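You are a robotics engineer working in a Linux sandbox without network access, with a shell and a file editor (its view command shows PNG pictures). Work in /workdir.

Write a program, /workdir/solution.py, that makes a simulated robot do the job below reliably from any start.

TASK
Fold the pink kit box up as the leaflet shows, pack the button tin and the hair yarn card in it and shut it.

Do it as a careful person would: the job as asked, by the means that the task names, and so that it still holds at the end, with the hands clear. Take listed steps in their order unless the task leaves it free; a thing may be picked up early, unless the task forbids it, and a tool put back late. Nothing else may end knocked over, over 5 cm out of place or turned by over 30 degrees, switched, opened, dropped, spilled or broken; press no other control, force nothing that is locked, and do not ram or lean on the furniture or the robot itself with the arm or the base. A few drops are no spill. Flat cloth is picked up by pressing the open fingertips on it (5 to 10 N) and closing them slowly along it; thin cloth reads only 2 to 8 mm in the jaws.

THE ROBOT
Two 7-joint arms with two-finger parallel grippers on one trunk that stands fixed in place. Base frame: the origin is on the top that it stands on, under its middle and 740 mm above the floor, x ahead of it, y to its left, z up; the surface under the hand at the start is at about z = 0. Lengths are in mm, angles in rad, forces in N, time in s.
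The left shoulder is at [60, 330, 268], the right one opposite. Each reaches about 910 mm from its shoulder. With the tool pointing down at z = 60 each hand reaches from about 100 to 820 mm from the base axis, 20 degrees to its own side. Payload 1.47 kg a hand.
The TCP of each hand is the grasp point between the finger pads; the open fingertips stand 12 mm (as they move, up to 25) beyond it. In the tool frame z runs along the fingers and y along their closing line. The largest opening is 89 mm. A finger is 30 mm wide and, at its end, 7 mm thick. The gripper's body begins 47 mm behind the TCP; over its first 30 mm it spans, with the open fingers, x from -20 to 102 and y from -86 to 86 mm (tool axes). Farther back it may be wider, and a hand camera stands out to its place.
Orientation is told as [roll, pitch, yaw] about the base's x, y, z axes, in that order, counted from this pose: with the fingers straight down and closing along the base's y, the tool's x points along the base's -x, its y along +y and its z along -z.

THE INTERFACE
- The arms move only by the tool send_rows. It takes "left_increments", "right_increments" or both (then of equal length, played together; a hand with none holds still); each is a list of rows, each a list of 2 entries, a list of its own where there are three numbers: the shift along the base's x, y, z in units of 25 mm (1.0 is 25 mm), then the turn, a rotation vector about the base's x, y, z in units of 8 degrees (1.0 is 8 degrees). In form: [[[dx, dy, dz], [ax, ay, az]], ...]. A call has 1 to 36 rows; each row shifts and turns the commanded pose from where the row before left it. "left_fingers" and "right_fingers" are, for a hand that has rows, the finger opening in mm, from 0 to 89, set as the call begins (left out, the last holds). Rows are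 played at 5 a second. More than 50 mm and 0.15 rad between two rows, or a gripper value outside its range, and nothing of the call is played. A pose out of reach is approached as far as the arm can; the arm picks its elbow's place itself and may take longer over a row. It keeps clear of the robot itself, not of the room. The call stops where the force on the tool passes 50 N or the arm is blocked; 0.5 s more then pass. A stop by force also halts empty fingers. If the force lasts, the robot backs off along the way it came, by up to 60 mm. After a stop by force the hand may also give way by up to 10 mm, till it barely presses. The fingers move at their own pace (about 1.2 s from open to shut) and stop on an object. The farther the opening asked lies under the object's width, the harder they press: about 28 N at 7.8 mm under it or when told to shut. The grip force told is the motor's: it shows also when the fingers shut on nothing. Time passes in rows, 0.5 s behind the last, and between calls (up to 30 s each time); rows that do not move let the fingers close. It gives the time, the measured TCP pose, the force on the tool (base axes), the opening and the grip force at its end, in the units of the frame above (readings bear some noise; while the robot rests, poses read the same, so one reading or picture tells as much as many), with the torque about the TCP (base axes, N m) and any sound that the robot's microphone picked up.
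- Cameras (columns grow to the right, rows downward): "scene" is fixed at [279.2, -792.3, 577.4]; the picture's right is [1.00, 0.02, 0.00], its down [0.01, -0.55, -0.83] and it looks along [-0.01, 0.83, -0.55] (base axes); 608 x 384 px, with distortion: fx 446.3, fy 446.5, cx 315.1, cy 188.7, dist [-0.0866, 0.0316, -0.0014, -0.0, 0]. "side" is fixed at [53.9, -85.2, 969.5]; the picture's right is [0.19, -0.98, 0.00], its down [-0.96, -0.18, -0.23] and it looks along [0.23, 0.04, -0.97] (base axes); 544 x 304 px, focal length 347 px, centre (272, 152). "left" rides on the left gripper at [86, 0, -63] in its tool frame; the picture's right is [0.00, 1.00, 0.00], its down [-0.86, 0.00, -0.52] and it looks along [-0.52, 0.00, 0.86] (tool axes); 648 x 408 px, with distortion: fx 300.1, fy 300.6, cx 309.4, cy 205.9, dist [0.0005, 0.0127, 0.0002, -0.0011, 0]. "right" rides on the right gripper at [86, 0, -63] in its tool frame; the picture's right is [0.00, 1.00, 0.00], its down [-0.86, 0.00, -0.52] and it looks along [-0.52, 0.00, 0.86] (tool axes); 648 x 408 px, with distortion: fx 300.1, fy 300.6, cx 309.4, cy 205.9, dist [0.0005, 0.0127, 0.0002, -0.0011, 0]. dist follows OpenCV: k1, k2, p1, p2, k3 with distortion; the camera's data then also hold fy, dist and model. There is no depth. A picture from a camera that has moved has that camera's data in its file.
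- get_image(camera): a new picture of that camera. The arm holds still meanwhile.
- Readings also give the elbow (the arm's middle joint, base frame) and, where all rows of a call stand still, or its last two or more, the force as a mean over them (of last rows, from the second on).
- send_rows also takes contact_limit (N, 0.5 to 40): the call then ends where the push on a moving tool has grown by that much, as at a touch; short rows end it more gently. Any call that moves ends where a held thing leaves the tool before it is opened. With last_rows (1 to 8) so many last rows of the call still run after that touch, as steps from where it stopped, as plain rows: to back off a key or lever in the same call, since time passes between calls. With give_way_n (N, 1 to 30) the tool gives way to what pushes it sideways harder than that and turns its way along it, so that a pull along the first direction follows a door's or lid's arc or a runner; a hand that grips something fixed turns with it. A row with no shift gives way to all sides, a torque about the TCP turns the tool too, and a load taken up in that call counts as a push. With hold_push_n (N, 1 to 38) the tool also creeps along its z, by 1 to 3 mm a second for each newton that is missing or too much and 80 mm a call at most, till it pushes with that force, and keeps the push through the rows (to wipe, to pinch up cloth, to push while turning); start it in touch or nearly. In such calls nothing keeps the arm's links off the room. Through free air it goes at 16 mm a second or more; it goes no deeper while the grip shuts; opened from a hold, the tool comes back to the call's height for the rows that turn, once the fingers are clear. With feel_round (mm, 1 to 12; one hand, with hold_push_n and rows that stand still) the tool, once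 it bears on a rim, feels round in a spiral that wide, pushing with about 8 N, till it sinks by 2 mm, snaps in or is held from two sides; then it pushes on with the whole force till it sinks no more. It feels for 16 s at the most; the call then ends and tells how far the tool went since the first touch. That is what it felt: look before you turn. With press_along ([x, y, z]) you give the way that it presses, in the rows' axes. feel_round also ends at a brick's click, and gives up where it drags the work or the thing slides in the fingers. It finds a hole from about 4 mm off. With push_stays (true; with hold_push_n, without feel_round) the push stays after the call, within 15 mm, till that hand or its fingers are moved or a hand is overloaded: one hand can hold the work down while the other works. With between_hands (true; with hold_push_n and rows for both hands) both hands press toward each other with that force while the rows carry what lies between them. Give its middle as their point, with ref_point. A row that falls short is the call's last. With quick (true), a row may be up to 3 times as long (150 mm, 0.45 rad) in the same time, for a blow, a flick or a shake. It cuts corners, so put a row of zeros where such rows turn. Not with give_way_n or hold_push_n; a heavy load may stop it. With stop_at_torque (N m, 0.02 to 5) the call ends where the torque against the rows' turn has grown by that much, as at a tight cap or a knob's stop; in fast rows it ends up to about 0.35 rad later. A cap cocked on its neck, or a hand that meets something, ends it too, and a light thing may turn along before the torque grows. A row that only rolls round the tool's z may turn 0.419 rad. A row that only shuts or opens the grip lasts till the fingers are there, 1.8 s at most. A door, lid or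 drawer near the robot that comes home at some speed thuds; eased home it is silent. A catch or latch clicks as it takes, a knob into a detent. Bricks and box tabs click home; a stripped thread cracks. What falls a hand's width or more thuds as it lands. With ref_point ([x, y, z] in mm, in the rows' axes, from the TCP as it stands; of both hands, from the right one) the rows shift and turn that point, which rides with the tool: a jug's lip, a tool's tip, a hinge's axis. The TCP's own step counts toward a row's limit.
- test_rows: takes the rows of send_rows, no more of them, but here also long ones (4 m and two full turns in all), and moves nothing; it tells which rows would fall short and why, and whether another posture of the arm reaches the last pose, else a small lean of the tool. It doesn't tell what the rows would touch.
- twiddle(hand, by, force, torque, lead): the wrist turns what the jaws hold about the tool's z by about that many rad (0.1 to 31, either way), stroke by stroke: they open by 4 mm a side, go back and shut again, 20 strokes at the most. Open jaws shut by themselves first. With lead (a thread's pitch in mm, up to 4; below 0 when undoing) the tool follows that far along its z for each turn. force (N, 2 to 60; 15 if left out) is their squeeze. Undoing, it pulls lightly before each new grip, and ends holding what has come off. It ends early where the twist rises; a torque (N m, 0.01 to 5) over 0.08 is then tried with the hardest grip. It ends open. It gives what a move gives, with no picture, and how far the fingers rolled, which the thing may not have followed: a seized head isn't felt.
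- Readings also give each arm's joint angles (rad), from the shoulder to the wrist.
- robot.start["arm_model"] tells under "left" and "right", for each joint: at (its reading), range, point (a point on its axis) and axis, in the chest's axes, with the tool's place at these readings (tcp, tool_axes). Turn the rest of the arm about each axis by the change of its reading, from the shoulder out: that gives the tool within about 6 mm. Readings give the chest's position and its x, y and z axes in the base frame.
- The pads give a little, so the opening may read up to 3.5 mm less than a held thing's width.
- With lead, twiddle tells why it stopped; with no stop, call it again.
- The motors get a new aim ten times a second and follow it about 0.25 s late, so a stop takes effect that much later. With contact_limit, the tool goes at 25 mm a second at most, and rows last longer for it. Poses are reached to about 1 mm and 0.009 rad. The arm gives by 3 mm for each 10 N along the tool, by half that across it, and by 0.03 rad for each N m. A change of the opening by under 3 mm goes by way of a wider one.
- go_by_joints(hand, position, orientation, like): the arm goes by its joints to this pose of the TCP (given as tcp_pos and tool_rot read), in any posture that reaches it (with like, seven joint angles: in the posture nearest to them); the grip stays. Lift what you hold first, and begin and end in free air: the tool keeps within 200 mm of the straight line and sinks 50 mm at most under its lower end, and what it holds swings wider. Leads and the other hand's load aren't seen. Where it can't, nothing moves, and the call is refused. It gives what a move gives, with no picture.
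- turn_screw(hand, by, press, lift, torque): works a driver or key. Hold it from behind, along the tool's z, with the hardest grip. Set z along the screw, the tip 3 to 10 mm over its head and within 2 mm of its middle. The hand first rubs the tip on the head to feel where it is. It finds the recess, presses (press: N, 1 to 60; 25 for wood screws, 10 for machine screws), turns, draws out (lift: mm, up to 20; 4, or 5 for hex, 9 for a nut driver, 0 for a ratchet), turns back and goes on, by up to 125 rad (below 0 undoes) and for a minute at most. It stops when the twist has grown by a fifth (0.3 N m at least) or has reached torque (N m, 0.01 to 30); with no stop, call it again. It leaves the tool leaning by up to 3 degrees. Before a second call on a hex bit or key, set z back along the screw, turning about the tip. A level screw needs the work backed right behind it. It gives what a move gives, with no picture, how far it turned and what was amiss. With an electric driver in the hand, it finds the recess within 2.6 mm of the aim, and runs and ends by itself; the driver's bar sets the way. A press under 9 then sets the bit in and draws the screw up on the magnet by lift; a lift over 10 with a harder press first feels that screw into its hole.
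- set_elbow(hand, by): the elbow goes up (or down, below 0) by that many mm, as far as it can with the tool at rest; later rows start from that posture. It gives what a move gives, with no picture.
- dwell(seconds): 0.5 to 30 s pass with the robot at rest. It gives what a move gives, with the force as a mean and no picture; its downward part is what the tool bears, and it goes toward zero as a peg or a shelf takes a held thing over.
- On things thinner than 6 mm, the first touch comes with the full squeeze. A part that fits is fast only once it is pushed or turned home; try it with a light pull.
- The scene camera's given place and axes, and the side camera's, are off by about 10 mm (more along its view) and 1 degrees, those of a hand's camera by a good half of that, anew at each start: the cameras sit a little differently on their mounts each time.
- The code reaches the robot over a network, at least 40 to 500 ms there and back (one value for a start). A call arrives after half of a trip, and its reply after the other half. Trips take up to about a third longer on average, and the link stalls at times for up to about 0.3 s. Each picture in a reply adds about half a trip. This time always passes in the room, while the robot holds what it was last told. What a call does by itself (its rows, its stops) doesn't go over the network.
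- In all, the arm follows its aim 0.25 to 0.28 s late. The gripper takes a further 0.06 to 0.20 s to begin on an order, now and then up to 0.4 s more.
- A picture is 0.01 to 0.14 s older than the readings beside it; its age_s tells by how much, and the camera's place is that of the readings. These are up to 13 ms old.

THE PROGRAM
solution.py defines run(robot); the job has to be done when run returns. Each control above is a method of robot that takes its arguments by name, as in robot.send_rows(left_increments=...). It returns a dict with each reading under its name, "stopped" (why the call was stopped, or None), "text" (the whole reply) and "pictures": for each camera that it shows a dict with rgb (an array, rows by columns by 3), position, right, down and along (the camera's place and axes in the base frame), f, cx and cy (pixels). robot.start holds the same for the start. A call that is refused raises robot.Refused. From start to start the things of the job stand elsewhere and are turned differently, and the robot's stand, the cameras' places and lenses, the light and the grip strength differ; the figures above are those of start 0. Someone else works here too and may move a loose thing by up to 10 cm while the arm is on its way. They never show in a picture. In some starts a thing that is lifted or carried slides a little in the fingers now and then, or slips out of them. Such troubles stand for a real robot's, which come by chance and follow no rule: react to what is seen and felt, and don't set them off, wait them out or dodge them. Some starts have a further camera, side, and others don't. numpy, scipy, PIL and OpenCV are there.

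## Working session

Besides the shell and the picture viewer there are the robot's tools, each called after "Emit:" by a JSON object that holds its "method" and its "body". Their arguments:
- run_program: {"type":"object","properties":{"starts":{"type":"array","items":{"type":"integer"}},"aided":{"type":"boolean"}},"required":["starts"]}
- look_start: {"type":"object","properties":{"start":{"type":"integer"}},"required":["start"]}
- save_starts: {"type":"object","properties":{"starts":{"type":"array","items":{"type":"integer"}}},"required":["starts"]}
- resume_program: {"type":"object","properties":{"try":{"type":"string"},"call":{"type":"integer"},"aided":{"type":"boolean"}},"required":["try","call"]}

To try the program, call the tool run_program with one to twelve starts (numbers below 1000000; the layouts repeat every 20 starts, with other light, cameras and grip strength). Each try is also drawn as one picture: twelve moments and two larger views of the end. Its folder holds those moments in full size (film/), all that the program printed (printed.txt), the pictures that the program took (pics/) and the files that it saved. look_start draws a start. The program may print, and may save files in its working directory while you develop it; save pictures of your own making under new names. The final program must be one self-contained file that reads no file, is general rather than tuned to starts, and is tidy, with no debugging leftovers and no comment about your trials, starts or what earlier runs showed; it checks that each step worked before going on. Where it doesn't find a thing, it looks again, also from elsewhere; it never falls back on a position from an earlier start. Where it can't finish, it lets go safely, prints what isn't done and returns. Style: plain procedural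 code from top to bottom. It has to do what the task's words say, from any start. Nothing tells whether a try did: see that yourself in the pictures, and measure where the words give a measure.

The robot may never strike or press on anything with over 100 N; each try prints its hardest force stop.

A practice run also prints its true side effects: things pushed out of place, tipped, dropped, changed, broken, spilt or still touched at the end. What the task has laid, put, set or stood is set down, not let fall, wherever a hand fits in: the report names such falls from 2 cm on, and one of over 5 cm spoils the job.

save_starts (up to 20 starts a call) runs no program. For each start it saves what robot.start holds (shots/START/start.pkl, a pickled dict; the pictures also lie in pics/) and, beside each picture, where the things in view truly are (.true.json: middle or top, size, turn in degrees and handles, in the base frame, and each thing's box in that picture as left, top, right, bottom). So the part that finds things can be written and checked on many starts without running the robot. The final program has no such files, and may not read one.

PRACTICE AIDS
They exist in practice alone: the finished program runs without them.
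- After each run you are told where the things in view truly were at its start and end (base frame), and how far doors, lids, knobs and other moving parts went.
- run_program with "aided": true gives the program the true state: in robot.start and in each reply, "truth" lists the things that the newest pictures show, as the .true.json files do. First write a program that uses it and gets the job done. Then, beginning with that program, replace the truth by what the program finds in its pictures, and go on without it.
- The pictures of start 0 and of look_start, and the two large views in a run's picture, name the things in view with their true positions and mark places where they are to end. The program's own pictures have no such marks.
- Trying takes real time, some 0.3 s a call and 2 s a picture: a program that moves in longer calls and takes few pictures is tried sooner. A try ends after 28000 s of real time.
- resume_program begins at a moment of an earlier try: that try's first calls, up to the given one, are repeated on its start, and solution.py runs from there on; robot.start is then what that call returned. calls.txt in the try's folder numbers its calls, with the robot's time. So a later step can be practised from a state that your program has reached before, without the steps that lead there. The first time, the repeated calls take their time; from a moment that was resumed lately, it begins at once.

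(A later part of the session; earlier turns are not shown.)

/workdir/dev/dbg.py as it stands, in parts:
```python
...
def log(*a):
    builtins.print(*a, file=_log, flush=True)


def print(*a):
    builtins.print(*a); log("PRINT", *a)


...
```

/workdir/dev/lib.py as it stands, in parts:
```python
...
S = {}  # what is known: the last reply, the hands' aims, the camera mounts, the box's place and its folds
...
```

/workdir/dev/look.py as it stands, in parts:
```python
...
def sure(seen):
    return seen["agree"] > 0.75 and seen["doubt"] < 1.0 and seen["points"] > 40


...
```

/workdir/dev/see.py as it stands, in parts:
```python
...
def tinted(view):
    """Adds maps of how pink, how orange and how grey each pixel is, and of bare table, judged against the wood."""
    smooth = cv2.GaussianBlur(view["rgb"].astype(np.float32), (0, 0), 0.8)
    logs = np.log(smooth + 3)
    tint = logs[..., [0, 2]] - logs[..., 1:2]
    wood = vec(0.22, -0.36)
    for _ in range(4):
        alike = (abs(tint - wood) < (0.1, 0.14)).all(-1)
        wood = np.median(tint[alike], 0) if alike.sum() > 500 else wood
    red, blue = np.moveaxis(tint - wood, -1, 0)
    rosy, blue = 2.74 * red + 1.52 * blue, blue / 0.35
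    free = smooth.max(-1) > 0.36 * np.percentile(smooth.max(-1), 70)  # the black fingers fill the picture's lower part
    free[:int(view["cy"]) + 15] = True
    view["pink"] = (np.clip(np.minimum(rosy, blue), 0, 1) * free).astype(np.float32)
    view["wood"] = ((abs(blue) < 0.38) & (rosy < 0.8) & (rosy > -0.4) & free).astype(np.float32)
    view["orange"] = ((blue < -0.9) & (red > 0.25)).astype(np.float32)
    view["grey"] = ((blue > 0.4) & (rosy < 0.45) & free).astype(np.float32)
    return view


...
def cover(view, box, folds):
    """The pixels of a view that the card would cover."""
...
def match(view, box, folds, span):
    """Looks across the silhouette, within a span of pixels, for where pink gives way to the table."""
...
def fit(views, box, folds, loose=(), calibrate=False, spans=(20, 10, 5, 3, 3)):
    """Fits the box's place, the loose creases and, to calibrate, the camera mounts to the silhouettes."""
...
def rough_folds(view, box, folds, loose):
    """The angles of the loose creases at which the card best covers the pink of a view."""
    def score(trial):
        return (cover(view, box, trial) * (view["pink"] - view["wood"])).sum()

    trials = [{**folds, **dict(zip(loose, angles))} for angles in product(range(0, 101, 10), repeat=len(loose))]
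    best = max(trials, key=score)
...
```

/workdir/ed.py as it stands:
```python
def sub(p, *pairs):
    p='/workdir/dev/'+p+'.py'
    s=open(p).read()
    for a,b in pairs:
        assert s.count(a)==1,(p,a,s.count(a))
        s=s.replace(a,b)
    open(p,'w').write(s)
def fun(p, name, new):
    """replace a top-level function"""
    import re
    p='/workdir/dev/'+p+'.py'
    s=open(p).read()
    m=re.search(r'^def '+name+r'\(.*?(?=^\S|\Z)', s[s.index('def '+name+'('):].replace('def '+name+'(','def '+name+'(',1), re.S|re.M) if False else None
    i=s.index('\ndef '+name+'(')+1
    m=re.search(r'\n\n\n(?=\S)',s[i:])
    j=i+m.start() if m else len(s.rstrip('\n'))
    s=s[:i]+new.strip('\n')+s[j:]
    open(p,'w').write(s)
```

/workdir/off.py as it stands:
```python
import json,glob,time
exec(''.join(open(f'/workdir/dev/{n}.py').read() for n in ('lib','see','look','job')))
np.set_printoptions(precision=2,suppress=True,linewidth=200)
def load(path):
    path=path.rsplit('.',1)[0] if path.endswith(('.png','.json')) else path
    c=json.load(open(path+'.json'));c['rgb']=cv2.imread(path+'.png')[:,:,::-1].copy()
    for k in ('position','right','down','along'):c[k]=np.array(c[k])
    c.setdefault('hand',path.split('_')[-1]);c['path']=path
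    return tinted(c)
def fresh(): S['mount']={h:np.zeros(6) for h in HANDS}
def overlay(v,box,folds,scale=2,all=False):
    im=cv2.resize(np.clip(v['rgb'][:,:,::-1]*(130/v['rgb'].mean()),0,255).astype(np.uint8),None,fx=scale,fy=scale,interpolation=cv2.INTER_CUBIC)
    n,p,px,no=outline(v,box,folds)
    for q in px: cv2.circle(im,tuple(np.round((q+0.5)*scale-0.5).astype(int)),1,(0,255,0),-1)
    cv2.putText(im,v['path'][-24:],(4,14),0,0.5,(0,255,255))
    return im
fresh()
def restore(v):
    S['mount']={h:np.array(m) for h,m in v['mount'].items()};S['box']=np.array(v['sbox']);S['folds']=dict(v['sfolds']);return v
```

```bash
cd /workdir; sed -n 300,573p dev/job.py
```

```text
    roll_inner_wall()
    return press_tabs() >= 2


def lock_front_wall():
    for _ in range(4):
        bring_box(TRAY_PLACE)
        clicked = attempt(make_front_wall)
        if clicked:
            S["folds"].update({"front wall": 90, "wall top": 82, "inner wall": 97})
            inspect("front wall", over=(0, 0))
        else:
            inspect("front wall", "wall top", "inner wall", over=(0, 0))
        S["locked"] = clicked and S["folds"]["front wall"] > 84
        if S["locked"]:
            return
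    raise Stuck("the inner wall does not lock")


# ---------------------------------------------------------------- Back wall and lid

BACK_HINGE, LID_HINGE = (-76.7, 1.5), (-76.7, 48.5)


def hold_front(point, lean, newtons):
    """Holds the box down by the top of its front wall; the point is where the finger's inner corner goes."""
    yaw = heading((0, 1), "left")
    go_home("right")
    hover("left", at(point, yaw, lean, offset=HEEL), 130)
    confirm("left")
    hover("left", at(point, yaw, lean, offset=HEEL), 85)
    lower("left", at(point, yaw, lean, offset=HEEL))
    bear_down("left", newtons)


def behind_lid(y, z, lean=-30):
    return at((-15, y, z), heading((0, 1), "right"), (5, lean), offset=TOE)


def bend_back_wall():
    """Lifts the lid by its flap, gets behind it and bends the back wall upright; it springs back half open."""
    yaw, flap = heading((1, 0), "right"), S["folds"]["flap"]

    def pose(angle, opening):
        return at((-15, *polar(polar(BACK_HINGE, 190.5, angle), 16, angle + flap)), yaw, (-5, angle + flap - 90), opening)

    hold_front((33, 66, 62), (30, 10), 22)
    hover("right", pose(0, 40), opening=40)
    confirm("right")
    hover("right", pose(0, 40), 48, 40)
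    lower("right", pose(0, 40))
    grip("right", 0)
    if not 1 < width("right") < 6:
        raise Setback("the flap is not in the fingers")
    go("right", [pose(angle, 3) for angle in [*range(6, 55, 6), *range(48, 23, -6)]], step=15, swing=4)
    grip("right", 40)
    S["folds"]["back wall"] = 20
    rise("right", 150)
    go_home("right", behind_lid(0, 0)[3])
    follow()
    go("right", [behind_lid(-275, 150, -10), behind_lid(-275, 20), behind_lid(-250, 20)], opening=0, step=20)
    arc = ((14, 172), (24, 168), (35, 164), (50, 160), (65, 160), (80, 162), (88, 164), (96, 166))
    go("right", [behind_lid(*polar(BACK_HINGE, radius, angle, 1.5)) for angle, radius in arc], step=12, rest=2)
    go("right", [behind_lid(*polar(BACK_HINGE, 160, angle, 8)) for angle in (80, 65, 50, 35, 25)] + [behind_lid(-265, 70)], step=10)
    S["folds"]["back wall"] = 37


def raise_back_wall():
    for _ in range(3):
        bring_box(FLAP_PLACE)
        attempt(bend_back_wall)
        inspect("back wall")
        if S["folds"]["back wall"] > 28:
            return
    raise Stuck("the back wall does not come up")


def push_lid_down():
    """Swings the lid over, tucks the flap in with one finger while the other holds the lid, and presses the lid home."""
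    def on_lid(wall, lid, behind=1.5, radius=113):
        return behind_lid(*polar(polar(BACK_HINGE, 47, wall), radius, wall + lid, behind))

    def astride(lid, radius, tilt, opening=34):
        point = (-22, *polar(LID_HINGE, radius, 90 + lid, 1.5))
        return at(point, heading((-1, 0), "right"), (-3, lid - 90 + tilt), opening, (0, -opening / 2))

    def ease(pose, *stages):
        for stage in stages:
            follow()
            go("right", pose(*stage), step=8, rest=2)
            if np.linalg.norm(force("right")) > 8:
                raise Setback("the lid does not go down")

    hold_front((45, 71.5, 62), (25, 20), 22)
    go_home("right", behind_lid(0, 0)[3])
    wall, lid = S["folds"]["back wall"], min(S["folds"].get("lid", 0), 57)
    go("right", [on_lid(wall, lid, 40, 200), on_lid(wall, lid, 30)], opening=0, step=20)
    go("right", [on_lid(angle, lid) for angle in np.linspace(wall, 90, 5)], step=12, rest=2)
    ease(on_lid, *[(90, angle) for angle in (8, 20, 32, 39, 42, 45, 48, 52, 57) if angle > lid])
    ease(astride, (57, 124, 0, 0))
    grip("right", 34)
    ease(astride, (57, 123, 0), (57, 123, 40), (60, 109, 40), (68, 108, 40), (73, 108, 40), (77.5, 108, 40))
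    ease(astride, (77.5, 124, 40), (79, 124, -5), (85, 124, -5), (89, 124, -5), (91.5, 124, -5))
    nudge("right", 21 * UP, step=1.5)
    S["folds"].update({"back wall": 87, "lid": 91, "flap": 89})


def shut_lid():
    for _ in range(4):
        bring_box(PACK_PLACE)
        attempt(push_lid_down)
        S["last"] = S["robot"].dwell(seconds=5)
        inspect("back wall", "lid", over=(-60, -40), aslant=True)
        if S["folds"]["back wall"] + S["folds"]["lid"] > 175:
            return
    raise Stuck("the lid does not stay shut")


# ---------------------------------------------------------------- The tin and the yarn card

BREADTH = {TIN: 49, YARN: 40}
RADIUS = {TIN: 25, YARN: 47}
IN_BOX = {YARN: ((22, -2), (0, 1)), TIN: ((-33, -2), (-1, 0))}  # where each lies, and on which side the camera is then


def hand_for(place):
    return "left" if np.linalg.norm(place[:2] - SHOULDER["left"]) < 630 else "right"


def take(hand, name):
    """Picks a thing up across its breadth; gives the height of the fingertips over its underside."""
    place, opening, way = S["things"][name], BREADTH[name] + 26, np.sign(MID_YAW[hand])
    go_home(other(hand))
    for height in (120, 70):
        yaw = way * max((way * place[2] + 22) % 180 - 22, -18)
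        hover(hand, at((*place[:2], 0), yaw, box=ORIGIN), height, opening)
        seen = spot(name, picture(hand), place)
        if seen is None or np.linalg.norm(seen[:2] - place[:2]) > 25:
            raise Setback(f"the {name} is not where it was seen")
        place = S["things"][name] = seen
    floor = CARD * in_tray(place)
    hover(hand, at((*place[:2], 0), yaw, box=ORIGIN), 55 if floor else 35, opening)
    lower(hand, at((*place[:2], 5 + floor), yaw, opening=BREADTH[name], box=ORIGIN))
    grip(hand, 0)
    if width(hand) < 12:
        raise Setback(f"the {name} is not in the fingers")
    return tip(hand)[2] - floor


def set_down(name, point, facing, clearance):
    """Carries a thing just over what is in the way and lowers it till it stands; takes it back if the place is not free."""
    hand = hand_for(S["things"][name])
    over_foot = take(hand, name)
    picked, held = measured(hand), width(hand)
    yaw = picked[3] if facing is None else heading(facing, hand) + S["box"][2]
    S["fallen"].add(name)
    for goal in (at((*point, over_foot), yaw, opening=held, box=ORIGIN), picked):
        above, lifted = shifted(goal, clearance * UP), measured(hand)
        lifted[2] = above[2]
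        go(hand, [lifted, above], step=20, swing=6, rest=2, may_stop=True)
        if width(hand) > held - 6:
            go(hand, shifted(measured(hand), -UP * (clearance + 10)), step=4, contact_limit=4, may_stop=True)
        S["things"][name] = measured(hand)[[0, 1, 3]]
        if width(hand) < held - 6:
            raise Setback(f"the {name} has slipped out")
        if measured(hand)[2] < goal[2] + 15:
            break
    grip(hand, held + 14)
    S["fallen"].remove(name)


def in_tray(place):
    return S["locked"] and (abs(to_box((*place[:2], 0))) < 75).all()


def room_for(name, views):
    """For each cell of the table: how much room a thing has there beside the folding, and beside other things."""
    needed = np.zeros(TABLE.shape[:2], np.uint8)
    flat = vec((128, 180, 0), (128, -270, 0), (60, -310, 0), (-128, -310, 0), (-128, 180, 0))
    rims = [to_base(flat, box) for box in [*np.linspace(S["box"], TRAY_PLACE, 6), WING_PLACE]]
    for rim in rims + [to_base(flat * (0.7, 1, 1), box) for box in (FLAP_PLACE, PACK_PLACE)]:
        cv2.fillPoly(needed, [np.round((rim[:, 1::-1] - TABLE[0, 0, ::-1]) / CELL).astype(np.int32)], 1)
    bare = (np.max([plan(view, view["wood"], 0) for view in views], 0) > 0.5).astype(np.uint8)
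    bare = cv2.morphologyEx(bare, cv2.MORPH_CLOSE, np.ones((2, 2)))
    return [cv2.distanceTransform(free, cv2.DIST_L2, 5) * CELL - RADIUS[name] for free in (1 - needed, bare)]


def put_aside(name):
    """Sets a thing down where the folding cannot reach it, if it lies in the way."""
    for _ in range(4):
        place = find(name)
        distance = np.linalg.norm(TABLE - place[:2], axis=2)
        if room_for(name, [picture("left")])[0].flat[distance.argmin()] > 35:
            return
        from_work, from_things = room_for(name, [look_down(430, 60, 230), look_down(470, -120, 230)])
        stretch = np.linalg.norm(TABLE - SHOULDER[hand_for(place)], axis=2) - 680
        merit = np.minimum(from_work - 45, 0) + np.minimum(from_things - 35, 0) - np.maximum(stretch, 0) - distance / 50
        attempt(set_down, name, TABLE[np.unravel_index(merit.argmax(), merit.shape)], None, 26)
    raise Stuck(f"there is no room to put the {name} aside")


def clear_table():
    for name in (YARN, TIN):
        put_aside(name)
    inspect()


def keep_clear():
    """Puts a thing aside again if the last look at the box shows that it has been moved."""
    for name, place in list(S["things"].items()):
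        seen = spot(name, S["view"], place)
        if seen is not None and not in_tray(seen) and np.linalg.norm(seen[:2] - place[:2]) > 20:
            S["things"][name] = seen
            put_aside(name)
            inspect()


def is_packed(name, place):
    """Whether a thing lies on the box's floor, clear of where the lid's wings and flap come down."""
    ends = [place[:2] + rz(place[2])[:2, :2] @ (x, y) for x in (-42, 42) for y in (-20, 20)] if name == YARN else [place[:2]]
    reach = abs(to_box([(*end, 0) for end in ends])[:, :2] - (0, -3)) + 25 * (name == TIN)
    return (reach < (68, 65)).all()


def pack(name):
    """Sets a thing down in the box; one that has fallen into it is taken up and set down properly."""
    point, facing = IN_BOX[name]
    for tries in range(6):
        bring_box(PACK_PLACE)
        if is_packed(name, find(name)) and (name not in S["fallen"] or tries > 3):
            return
        attempt(set_down, name, to_base((*point, 0))[:2], facing, 58)
        inspect()
    raise Stuck(f"the {name} is not in the box")


def pack_both():
    for name in (YARN, TIN, YARN):
        pack(name)


# ---------------------------------------------------------------- The job

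STEPS = (
    ("find the blank", calibrate),
    ("clear the table", clear_table),
    ("fold the sides", fold_sides),
    ("fold the ears", fold_ears),
    ("lock the front wall", lock_front_wall),
    ("fold the wings and the flap", fold_wings_and_flap),
    ("raise the back wall", raise_back_wall),
    ("pack the tin and the yarn card", pack_both),
    ("shut the lid", shut_lid),
)


def begin(robot):
    S.update(robot=robot, last=robot.start, box=vec(0, 0, 0), folds={}, things={}, fallen=set(), holder="left", locked=False)
    S["mount"] = {hand: np.zeros(6) for hand in HANDS}
    S["aim"] = {hand: measured(hand) for hand in HANDS}


def run(robot):
    begin(robot)
    for k, (_, step) in enumerate(STEPS):
        try:
            step()
        except (Setback, Stuck, robot.Refused) as trouble:
            print(f"Stopped: {trouble}. Not done: {', '.join(words for words, _ in STEPS[k:])}.")
            break
    else:
        print("The box is folded, packed and shut.")
    for hand in HANDS:
        go_home(hand)
```

```bash
cd /workdir; ls runs | tail -14; for s in 6 10 3 2; do echo == $s; grep -nE "FIT|STAGE 8|PRINT" runs/050_start$s/log.txt | tail -12 | cut -c1-200; done
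```

```text
048_start7
049_start7
050_start0
050_start1
050_start10
050_start13
050_start14
050_start2
050_start3
050_start4
050_start5
050_start6
050_start8
050_start9
== 6
626:  FIT [611] inspect l 333.8 -86.7 9.9 err -0.3 0.1 -0.2 ag 0.83 n130 d0.19 | 
647:  FIT [628] inspect l 333.4 -86.3 9.9 err -0.6 0.6 -0.1 ag 0.93 n131 d0.19 | 
656:STAGE 8 shut_lid at call 632 t=1231.1 real 1453 clock 02:54:36
662:  FIT [636] confirm l 333.8 -87.5 9.3 err -0.4 -0.7 -0.8 ag 0.71 n133 d0.23 | 
705:  FIT [679] inspect l 335.8 -87.3 9.1 err 0.6 0.2 -0.2 ag 0.75 n114 d0.31 bw 88.0(87.4)+-1.0 lid 12.4(93.7)+-6.5 | 
711:  FIT [683] confirm l 335.2 -88.0 9.1 err -0.0 -0.1 0.1 ag 0.74 n101 d0.28 | 
752:  FIT [724] inspect l 338.4 -88.3 8.3 err 0.6 0.3 -0.1 ag 0.91 n136 d0.28 bw 89.0(87.4)+-0.5 lid 23.1(94.2)+-29.7 | 
758:  FIT [728] confirm l 337.8 -88.7 8.2 err -0.0 0.2 -0.2 ag 0.74 n100 d0.29 | 
799:  FIT [769] inspect l 340.2 -90.2 7.4 err 0.3 0.3 0.0 ag 0.89 n140 d0.26 bw 88.9(87.4)+-0.5 lid 22.1(94.2)+-29.8 | 
805:  FIT [773] confirm l 339.6 -90.6 7.4 err -0.2 0.0 0.1 ag 0.67 n90 d0.30 | 
846:  FIT [814] inspect l 342.0 -91.4 6.6 err 0.8 0.5 0.1 ag 0.87 n139 d0.27 bw 88.7(87.4)+-0.5 lid 22.5(94.0)+-29.7 | 
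847:PRINT Stopped: the lid does not stay shut. Not done: shut the lid.
== 10
554:  FIT [541] inspect l 338.5 -86.9 10.5 err 1.4 -2.4 0.1 ag 0.88 n158 d0.19 | 
575:  FIT [558] inspect l 338.6 -86.7 10.5 err 1.6 -2.3 0.1 ag 0.87 n156 d0.19 | 
584:STAGE 8 shut_lid at call 562 t=1113.4 real 1383 clock 02:52:40
590:  FIT [566] confirm l 336.1 -87.3 10.5 err -1.1 -2.1 0.1 ag 0.96 n152 d0.20 | 
633:  FIT [609] inspect l 340.1 -87.4 9.2 err 1.5 -0.9 -0.1 ag 0.79 n126 d0.31 bw 86.8(87.2)+-0.8 lid 17.7(91.8)+-1.6 | 
639:  FIT [613] confirm l 339.3 -89.3 9.3 err 0.4 -2.8 -0.0 ag 0.71 n80 d0.34 | 
681:  FIT [655] inspect l 341.5 -88.8 8.4 err 1.2 -0.9 -0.1 ag 0.94 n117 d0.30 bw 87.8(87.4)+-0.6 lid 22.2(94.5)+-29.9 | 
687:  FIT [659] confirm l 339.9 -90.0 8.3 err -0.5 -1.8 -0.2 ag 0.70 n88 d0.35 | 
728:  FIT [700] inspect l 342.7 -90.1 7.6 err 0.8 -1.1 -0.3 ag 0.92 n118 d0.30 bw 87.8(87.4)+-0.6 lid 22.1(94.5)+-29.9 | 
734:  FIT [704] confirm l 342.8 -91.8 7.6 err 0.5 -2.7 -0.3 ag 0.68 n80 d0.34 | 
774:  FIT [744] inspect l 345.5 -91.5 6.8 err 1.4 -0.8 -0.0 ag 0.93 n118 d0.30 bw 88.0(87.4)+-0.7 lid 23.8(94.2)+-29.7 | 
775:PRINT Stopped: the lid does not stay shut. Not done: shut the lid.
== 3
638:  FIT [614] inspect l 337.5 -84.1 10.1 err 3.1 0.3 0.1 ag 0.70 n130 d0.18 | 
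639:  FIT [614] inspect l 337.5 -84.1 10.1 err 3.1 0.3 0.1 ag 0.70 n130 d0.18 | 
641:  FIT [616] inspect l 336.0 -86.9 10.3 err 0.9 -2.2 0.4 ag 0.79 n178 d0.18 | 
650:STAGE 8 shut_lid at call 620 t=1214.6 real 1461 clock 02:54:17
656:  FIT [624] confirm l 335.1 -86.6 10.3 err 0.2 -1.6 0.3 ag 0.93 n139 d0.21 | 
667:PRINT Setback: the right hand was stopped: stopped in row 11 (right hand): the force on the tool passed its limit at 50 N (the readings are from after the stop); the commanded pose is now the meas
674:  FIT [641] inspect l 336.5 -85.0 8.7 err 1.6 0.3 -0.9 ag 0.95 n168 d0.33 bw 37.2(29.9)+-0.9 lid 1.3(7.1)+-1.2 | 
680:  FIT [645] confirm l 335.4 -87.3 10.4 err 0.1 -1.8 0.8 ag 0.91 n149 d0.24 | 
721:  FIT [686] inspect l 337.8 -85.6 8.8 err 1.7 1.1 -0.4 ag 0.86 n126 d0.32 bw 84.6(87.5)+-0.8 lid 17.5(94.4)+-1.3 | 
727:  FIT [690] confirm l 337.0 -87.7 8.7 err 0.7 -0.8 -0.4 ag 0.72 n109 d0.34 | 
768:  FIT [731] inspect l 339.2 -86.6 8.3 err 1.5 1.1 -0.0 ag 0.96 n157 d0.28 bw 85.6(87.4)+-0.5 lid 93.9(94.3)+-0.4 | 
769:PRINT The box is folded, packed and shut.
== 2
538:  FIT [524] inspect l 243.6 -7.1 29.9 err -0.4 -1.8 0.1 ag 0.98 n223 d0.16 flap 70.8(68.7)+-0.5 | 
545:  FIT [528] confirm l 243.9 -7.4 29.2 err -0.3 -2.2 -0.7 ag 0.88 n171 d0.21 | 
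554:  FIT [537] confirm r 245.5 -7.0 29.4 err 0.7 -2.1 -0.3 ag 0.96 n171 d0.14 | 
571:  FIT [554] inspect l 246.9 -8.8 29.9 err -0.6 -0.9 0.2 ag 0.98 n232 d0.13 bw 33.2(33.2)+-0.2 | 
577:  FIT [557] confirm l 245.5 -8.6 29.8 err -1.6 -0.0 0.3 ag 0.95 n123 d0.14 | 
586:  FIT [566] inspect l 337.5 -85.1 10.5 err 0.0 -1.1 0.2 ag 1.00 n212 d0.16 | 
605:  FIT [585] inspect l 338.2 -85.5 10.4 err 0.3 -0.6 0.2 ag 0.98 n209 d0.14 | 
626:  FIT [602] inspect l 337.8 -85.9 10.5 err -0.1 -0.9 0.3 ag 0.99 n207 d0.14 | 
635:STAGE 8 shut_lid at call 606 t=1152.9 real 1408 clock 02:53:27
641:  FIT [610] confirm l 338.0 -88.0 10.4 err -0.4 -2.8 0.2 ag 0.94 n196 d0.18 | 
683:  FIT [652] inspect l 340.0 -87.6 10.0 err -0.0 0.3 0.2 ag 0.98 n165 d0.28 bw 84.5(87.4)+-0.5 lid 94.6(93.8)+-0.4 | 
684:PRINT The box is folded, packed and shut.
```

```bash
cd /workdir; cat > /tmp/a.py <<'E'
exec(open('/workdir/off.py').read())
ims=[]
for p in ('050_start6/v0679','050_start10/v0609','050_start3/v0686','050_start2/v0652'):
    v=restore(load('runs/'+p))
    print(S['folds'])
    a=overlay(v,np.array(v['tbox']),{**S['folds']},scale=1)
    b=cv2.cvtColor(((v['pink']-v['wood']+1)*127).astype(np.uint8),cv2.COLOR_GRAY2BGR)
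    ims.append(np.hstack([a,b]))
cv2.imwrite('v/a.png',np.vstack(ims))
E
python3 /tmp/a.py
```

```text
{'far side': 92.28068686114823, 'near side': 90.04008477546158, 'far front ear': 83.0, 'near front ear': 86.0, 'far back ear': 83.0, 'near back ear': 84.0, 'front wall': 88.6770285647778, 'wall top': 82, 'inner wall': 97, 'far wing': 92.71156494551089, 'near wing': 92.08026744738258, 'flap': 89, 'back wall': 87, 'lid': 91}
{'far side': 91.65008992407141, 'near side': 90.68635312716079, 'far front ear': 85.0, 'near front ear': 86.0, 'far back ear': 85.0, 'near back ear': 84.0, 'front wall': 89.32570790875066, 'wall top': 82, 'inner wall': 97, 'far wing': 88.573570854486, 'near wing': 88.15971451740576, 'flap': 89, 'back wall': 87, 'lid': 91}
{'far side': 91.32151473194791, 'near side': 90.71380810423166, 'far front ear': 88.0, 'near front ear': 84.0, 'far back ear': 85.0, 'near back ear': 85.0, 'front wall': 89.66705708298916, 'wall top': 82, 'inner wall': 97, 'far wing': 88.35542028744248, 'near wing': 88.43541020826683, 'flap': 89, 'back wall': 87, 'lid': 91}
{'far side': 89.92136823655258, 'near side': 90.07836109345853, 'far front ear': 86.0, 'near front ear': 87.0, 'far back ear': 84.0, 'near back ear': 84.0, 'front wall': 89.9770999596411, 'wall top': 82, 'inner wall': 97, 'far wing': 92.18689718885551, 'near wing': 91.43813957600746, 'flap': 89, 'back wall': 87, 'lid': 91}
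```

View /workdir/v/a.png

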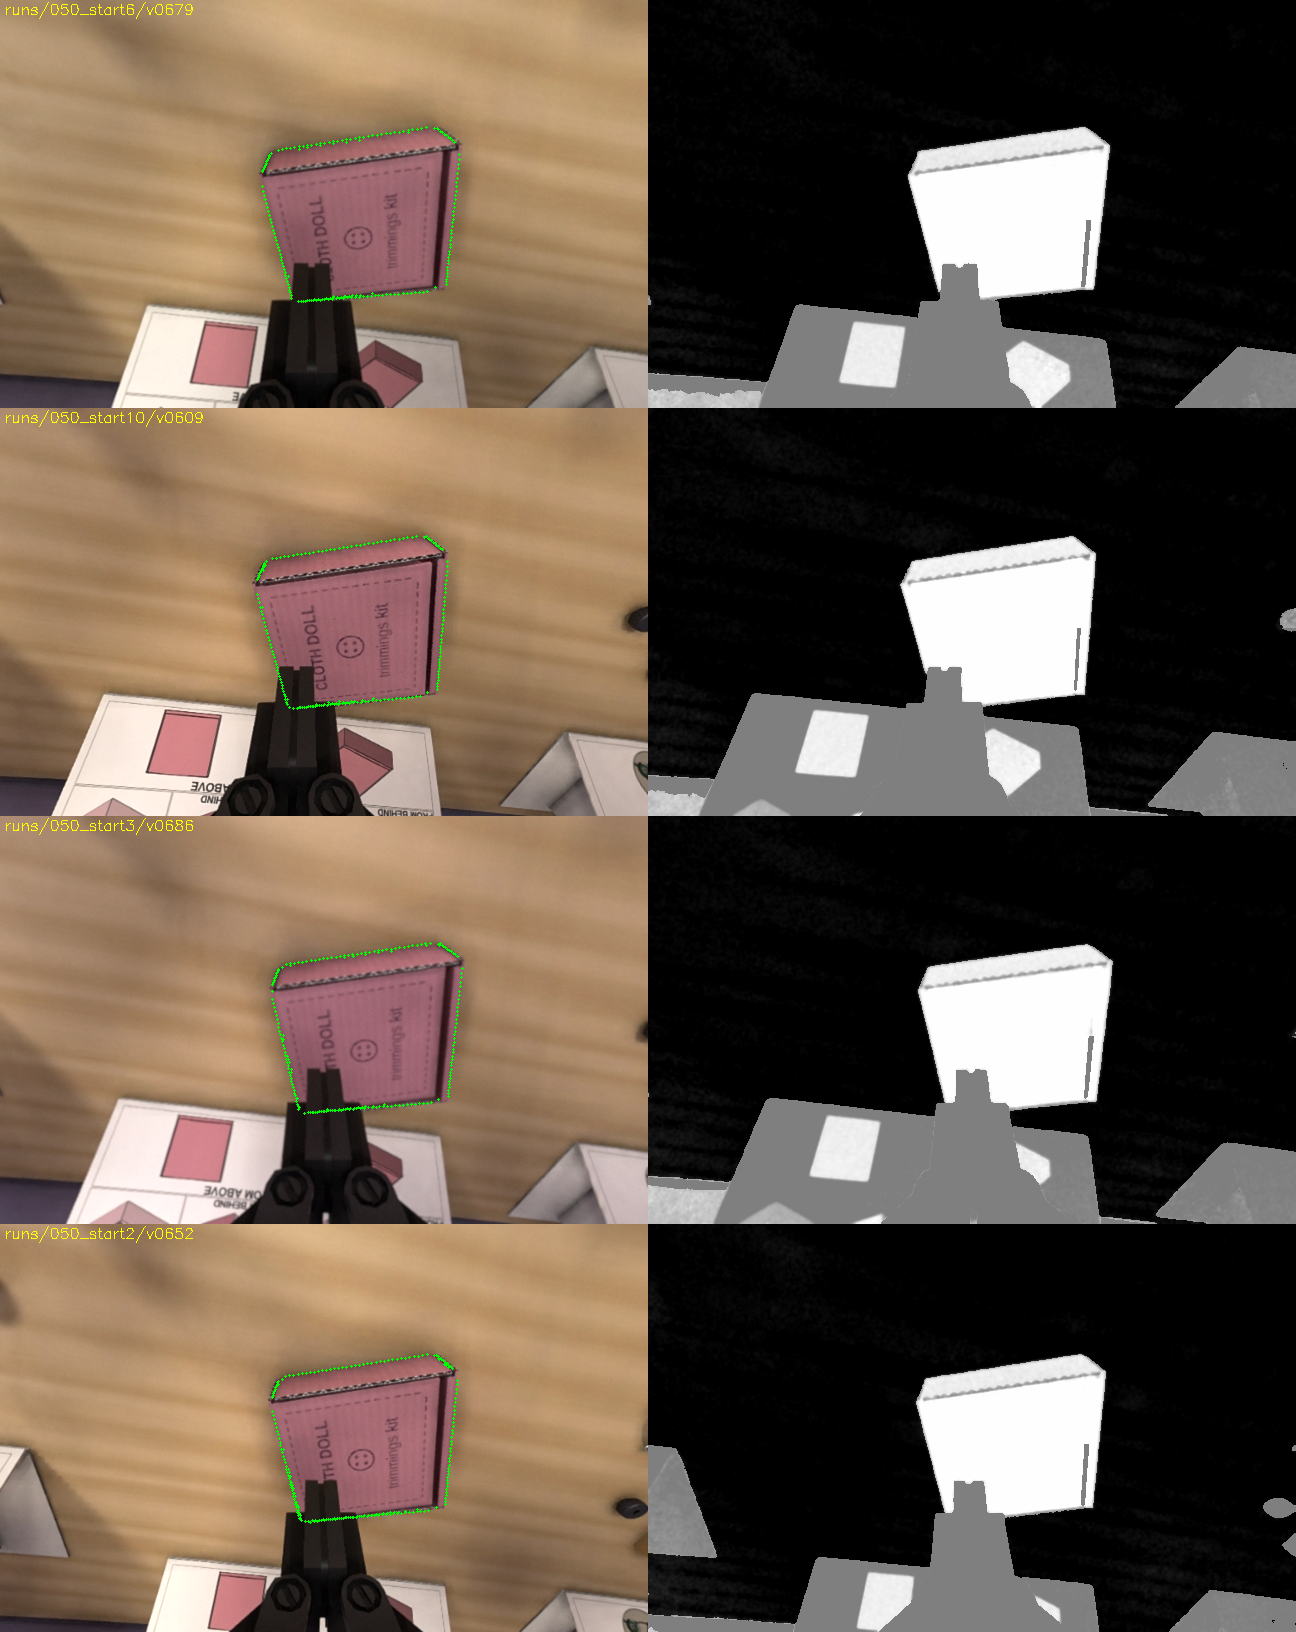

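```bash
cd /workdir; cat > /tmp/e.py <<'E'
exec(open('/workdir/ed.py').read())
sub('see',
('''    view["orange"] =''','''    view["not pink"] = free - view["pink"]
    view["orange"] ='''),
('''(view["pink"] - view["wood"])).sum()

    trials''','''(view["pink"] - view["not pink"])).sum()

    trials'''))
E
python3 /tmp/e.py
cat > /tmp/reg.py <<'E'
import re,sys
from multiprocessing import Pool
exec(open('/workdir/off.py').read())
def short(n): return "".join(w[0] for w in n.split()) if " " in n else n
N={'fs':'far side','ns':'near side','fw':None,'nw':'near wing','flap':'flap','bw':'back wall','lid':'lid','wt':'wall top','iw':'inner wall'}
jobs=[]
for d in sorted(glob.glob('runs/'+sys.argv[1]+'*')):
    stage=0;seen=set()
    for l in open(d+'/log.txt'):
        if l.startswith('STAGE'): stage=int(l.split()[1])
        m=re.match(r'\s+FIT \[(\d+)\] inspect',l)
        if m and m[1] not in seen:
            seen.add(m[1])
            loose=re.findall(r'(\w+) (-?[\d.]+)\(([^)]*)\)\+-',l)
            if loose:
                names=[N[a] or ('front wall' if stage==4 else 'far wing') for a,_,_ in loose]
                jobs.append((d+'/v%04d'%int(m[1]),names,[float(b) for _,b,_ in loose]))
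def do(j):
    p,names,old=j
    v=restore(load(p))
    f=rough_folds(v,S['box'],S['folds'],names)
    r=fit([v],S['box'],f,names)
    t=[v['tfolds'].get(n,0) for n in names]
    new=[r['folds'][n] for n in names]
    if max(abs(np.array(new)-t))>4 or max(abs(np.array(new)-old))>1.5 or not sure(r):
        return f"{p} {names} true {t} old {old} new {np.round(new,1)} ag {r['agree']:.2f} sure {sure(r)} fd {np.round(list(r['fold doubt'].values()),1)}"
with Pool(4) as P:
    out=P.map(do,jobs)
print(len(jobs));print('\n'.join(o for o in out if o))
E
nproc; time python3 /tmp/reg.py 050
```

```text
2
134
runs/050_start0/v0654 ['back wall', 'lid'] true [87.4, 94.4] old [87.9, 23.4] new [84.9 94.5] ag 0.95 sure True fd [0.5 0.4]
runs/050_start0/v0698 ['back wall', 'lid'] true [87.4, 94.6] old [87.7, 22.5] new [84.9 94.5] ag 0.96 sure True fd [0.5 0.4]
runs/050_start10/v0609 ['back wall', 'lid'] true [87.2, 91.8] old [86.8, 17.7] new [86.8 17.7] ag 0.79 sure True fd [0.8 1.6]
runs/050_start10/v0655 ['back wall', 'lid'] true [87.4, 94.5] old [87.8, 22.2] new [85.8  0. ] ag 0.74 sure False fd [ 1.4 30. ]
runs/050_start10/v0700 ['back wall', 'lid'] true [87.4, 94.5] old [87.8, 22.1] new [86.7  0. ] ag 0.72 sure False fd [ 1.1 30. ]
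runs/050_start10/v0744 ['back wall', 'lid'] true [87.4, 94.2] old [88.0, 23.8] new [86.2 16.9] ag 0.77 sure True fd [1.  3.3]
runs/050_start13/v0305 ['far side', 'near side'] true [91.6, 91.2] old [92.2, 92.7] new [96.4 92.2] ag 0.97 sure True fd [0.7 0.3]
runs/050_start13/v0730 ['back wall', 'lid'] true [87.4, 94.2] old [87.5, 31.2] new [87. 15.] ag 0.75 sure True fd [0.9 5.9]
runs/050_start13/v0775 ['back wall', 'lid'] true [87.4, 94.3] old [87.6, 30.9] new [87.1 92.8] ag 0.99 sure True fd [0.4 0.4]
runs/050_start14/v0517 ['back wall'] true [33.5] old [38.1] new [38.1] ag 0.94 sure True fd [0.2]
runs/050_start3/v0564 ['back wall'] true [32.1] old [37.4] new [37.4] ag 0.89 sure True fd [0.2]
runs/050_start3/v0641 ['back wall', 'lid'] true [29.9, 7.1] old [37.2, 1.3] new [37.2  1.3] ag 0.95 sure True fd [0.9 1.2]
runs/050_start3/v0686 ['back wall', 'lid'] true [87.5, 94.4] old [84.6, 17.5] new [85.5 94.1] ag 0.97 sure True fd [0.4 0.4]
runs/050_start5/v0703 ['back wall', 'lid'] true [87.3, 92.7] old [88.2, 24.4] new [87.2 92.4] ag 0.98 sure True fd [0.4 0.4]
runs/050_start5/v0712 ['back wall', 'lid'] true [87.3, 92.7] old [88.5, 23.0] new [87.3 92.4] ag 0.94 sure True fd [0.4 0.4]
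runs/050_start6/v0679 ['back wall', 'lid'] true [87.4, 93.7] old [88.0, 12.4] new [88.  12.4] ag 0.75 sure True fd [1.  6.5]
runs/050_start6/v0724 ['back wall', 'lid'] true [87.4, 94.2] old [89.0, 23.1] new [88.8 14.8] ag 0.88 sure True fd [0.6 0.7]
runs/050_start6/v0769 ['back wall', 'lid'] true [87.4, 94.2] old [88.9, 22.1] new [87.2 15.8] ag 0.78 sure True fd [0.9 2. ]
runs/050_start6/v0814 ['back wall', 'lid'] true [87.4, 94.0] old [88.7, 22.5] new [87.3 92.7] ag 0.98 sure True fd [0.4 0.4]
runs/050_start8/v0239 ['far side', 'near side'] true [89.5, 89.3] old [94.1, 91.0] new [91. 90.] ag 1.00 sure True fd [0.2 0.3]
runs/050_start8/v0297 ['front wall', 'wall top', 'inner wall'] true [50.5, 55.4, 42.8] old [60.4, 11.8, 76.1] new [60.4 11.8 76.1] ag 0.90 sure True fd [ 3.  18.4 16.4]
real	0m44.812s
user	1m20.351s
sys	0m1.520s
```

```bash
cd /workdir; cat > /tmp/a.py <<'E'
exec(open('/workdir/off.py').read())
ims=[]
for p in ('050_start6/v0679','050_start10/v0609'):
    v=restore(load('runs/'+p))
    f=rough_folds(v,S['box'],S['folds'],['back wall','lid'])
    sc=lambda f:(cover(v,S['box'],f)*(v['pink']-v['not pink'])).sum()
    print(f['back wall'],f['lid'],sc(f),sc(S['folds']),S['box'],v['tbox'])
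    a=overlay(v,S['box'],f,scale=1)
    b=cv2.cvtColor(((v['pink']-v['not pink']+1)*127).astype(np.uint8),cv2.COLOR_GRAY2BGR)
    b[...,2]=cover(v,S['box'],f)*255
    ims.append(np.hstack([a,b]))
cv2.imwrite('v/a.png',np.vstack(ims))
E
python3 /tmp/a.py
```

```text
100 0 23755.758 23491.262 [334.75 -86.72   9.92] [335.3292672549566, -87.6293597697845, 9.276418286538739]
100 0 23145.969 22732.74 [338.02 -88.24  10.47] [338.4941967363691, -86.76878909289044, 9.25068007828268]
```

View /workdir/v/a.png

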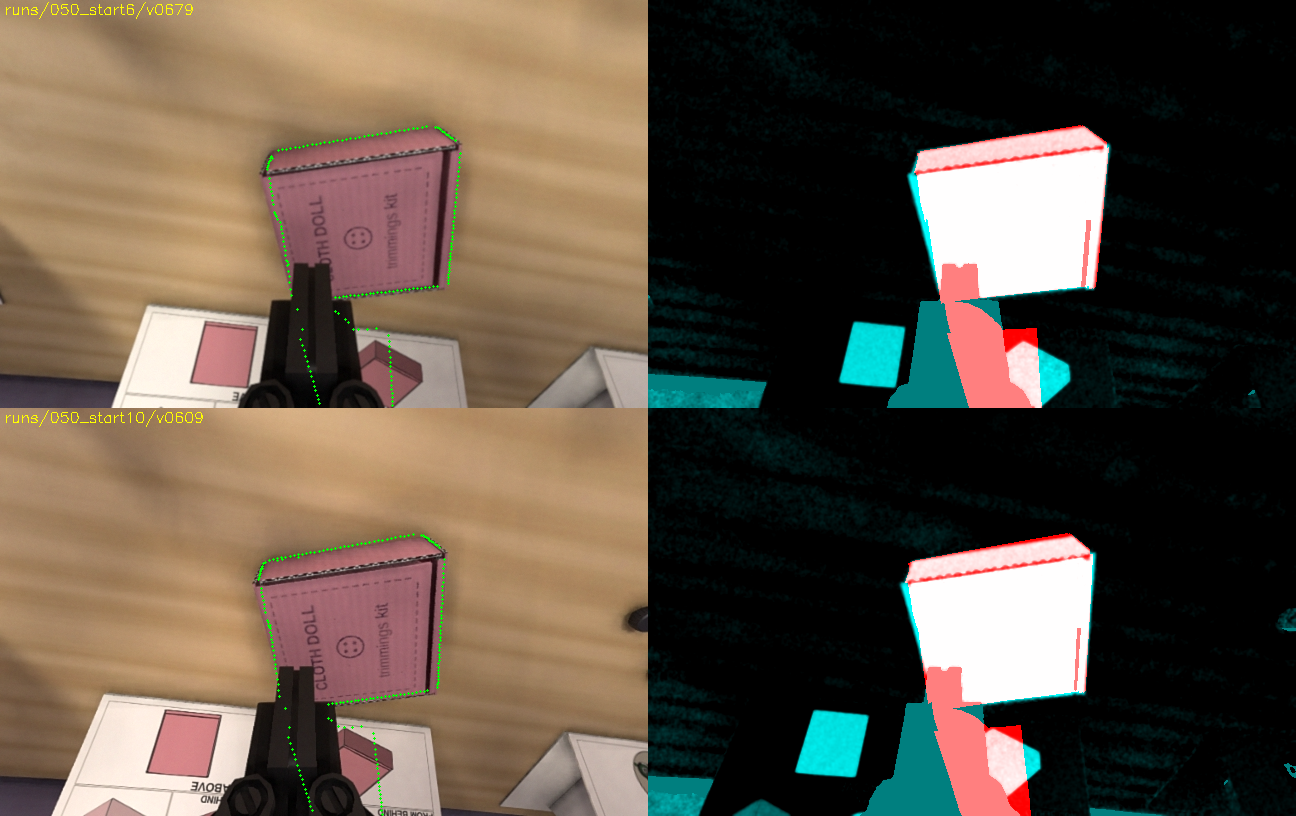

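```bash
cd /workdir; python3 - <<'E'
import glob,re,collections
R=collections.defaultdict(list)
for d in sorted(glob.glob('runs/050*')):
    L=open(d+'/log.txt').read().splitlines();st=''
    for i,l in enumerate(L):
        if l.startswith('STAGE'): st=l.split()[1]
        if 'NEAR' in l:
            nxt=next((x for x in L[i:] if x.startswith('[')),'')
            for k,v in re.findall(r"'(\w+)': \((-?\d+)",l):
                R[(st,nxt.split()[1] if nxt else '',l.split()[1],k)].append((int(v),d.split('start')[1]))
for k,v in sorted(R.items()): print(k,len(v),sorted(v)[:4])
E
grep -n -B6 -A3 "meet the other" runs/050_start9/log.txt | cut -c1-260
```

```text
('3', 'bend_front_ears/bend_ear', 'left', 'mast') 4 [(5, '13'), (5, '8'), (5, '8'), (6, '13')]
419-[412] hold/lower | r 38.5 -204.9 12.2 F -0.2 0.0 -0.2   
420-[413] hold/bear_down | r 38.8 -205.1 6.8 F -0.6 0.8 2.2 STOP stopped in row 4 (right hand): the force on the tool changed by as much as was asked; the   
421-[414] bear_down/nudge | r 38.9 -205.3 5.1 F -4.7 -1.5 17.0   
422-[415] press/nudge | r 39.0 -205.3 5.0 F -5.0 -1.4 19.2   
423-[416] press/nudge | r 39.0 -205.3 4.9 F -6.1 -1.7 22.5   
424-[417] hold/bear_down | r 39.0 -205.3 4.9 F -8.7 -2.1 28.6   
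425:[418] bend_over/hover | l -129.0 -202.9 112.6 F -0.8 0.3 0.8 j 0.9 0.3 0.6  ['left hand out of reach, approached as far as the arm can: row 16 (row 16: the arm would meet the other arm; short by 5.0 mm and 0.0 rad)'] 
426-PRINT Setback: the left hand was stopped: out of reach
427:[419] fold_upright/go_home | l -129.0 -202.9 113.4 F -0.1 -1.2 0.3 j 0.9 0.3 0.6  ['left hand out of reach, approached as far as the arm can: row 1 (row 1: the arm would meet the other arm; short by 11.0 mm and 0.0 rad)'] 
428-[421] fold_upright/rise | r 37.0 -204.6 84.2 F 0.2 -0.1 0.9   
429-[422] fold_upright/go_home | r 225.6 -418.6 236.6 F 0.5 -0.7 0.3 j 0.2 -0.1 -0.3   
430:[423] look_down/hover | l -129.0 -202.8 113.3 F 1.1 -0.1 0.1 j 0.9 0.3 0.6  ['left hand out of reach, approached as far as the arm can: row 1 (row 1: the arm would meet the other arm; short by 40.0 mm and 0.0 rad)'] 
431-  FIT [424] inspect l 265.1 14.8 1.0 err -0.1 -1.5 0.0 ag 0.97 n193 d0.20 nw -2.3(0.5)+-1.2 | 
432-  SPOT [424] hair yarn card None ([604.0, 158.0, 10.0], -107.0, 0)
433-  SPOT [424] button tin None ([537.0, -27.0, 10.0], 41.0, 0)
434:[425] hold/go_home | l -128.0 -204.0 113.3 F -0.3 0.3 -0.5 j 0.9 0.3 0.6  ['left hand out of reach, approached as far as the arm can: row 1 (row 1: the arm would meet the other arm; short by 12.0 mm and 0.0 rad)'] 
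435-[426] hold/go_home | l -128.0 -204.0 113.3 F 0.6 -0.0 -0.2 j 0.9 0.3 0.6   
436-[427] hold/hover | r 39.9 -208.9 73.3 F 0.2 0.1 -0.2 j 0.5 -0.4 -0.3   
437-[428] hold/lower | r 37.4 -210.4 12.5 F -0.2 -0.7 -0.3   
```

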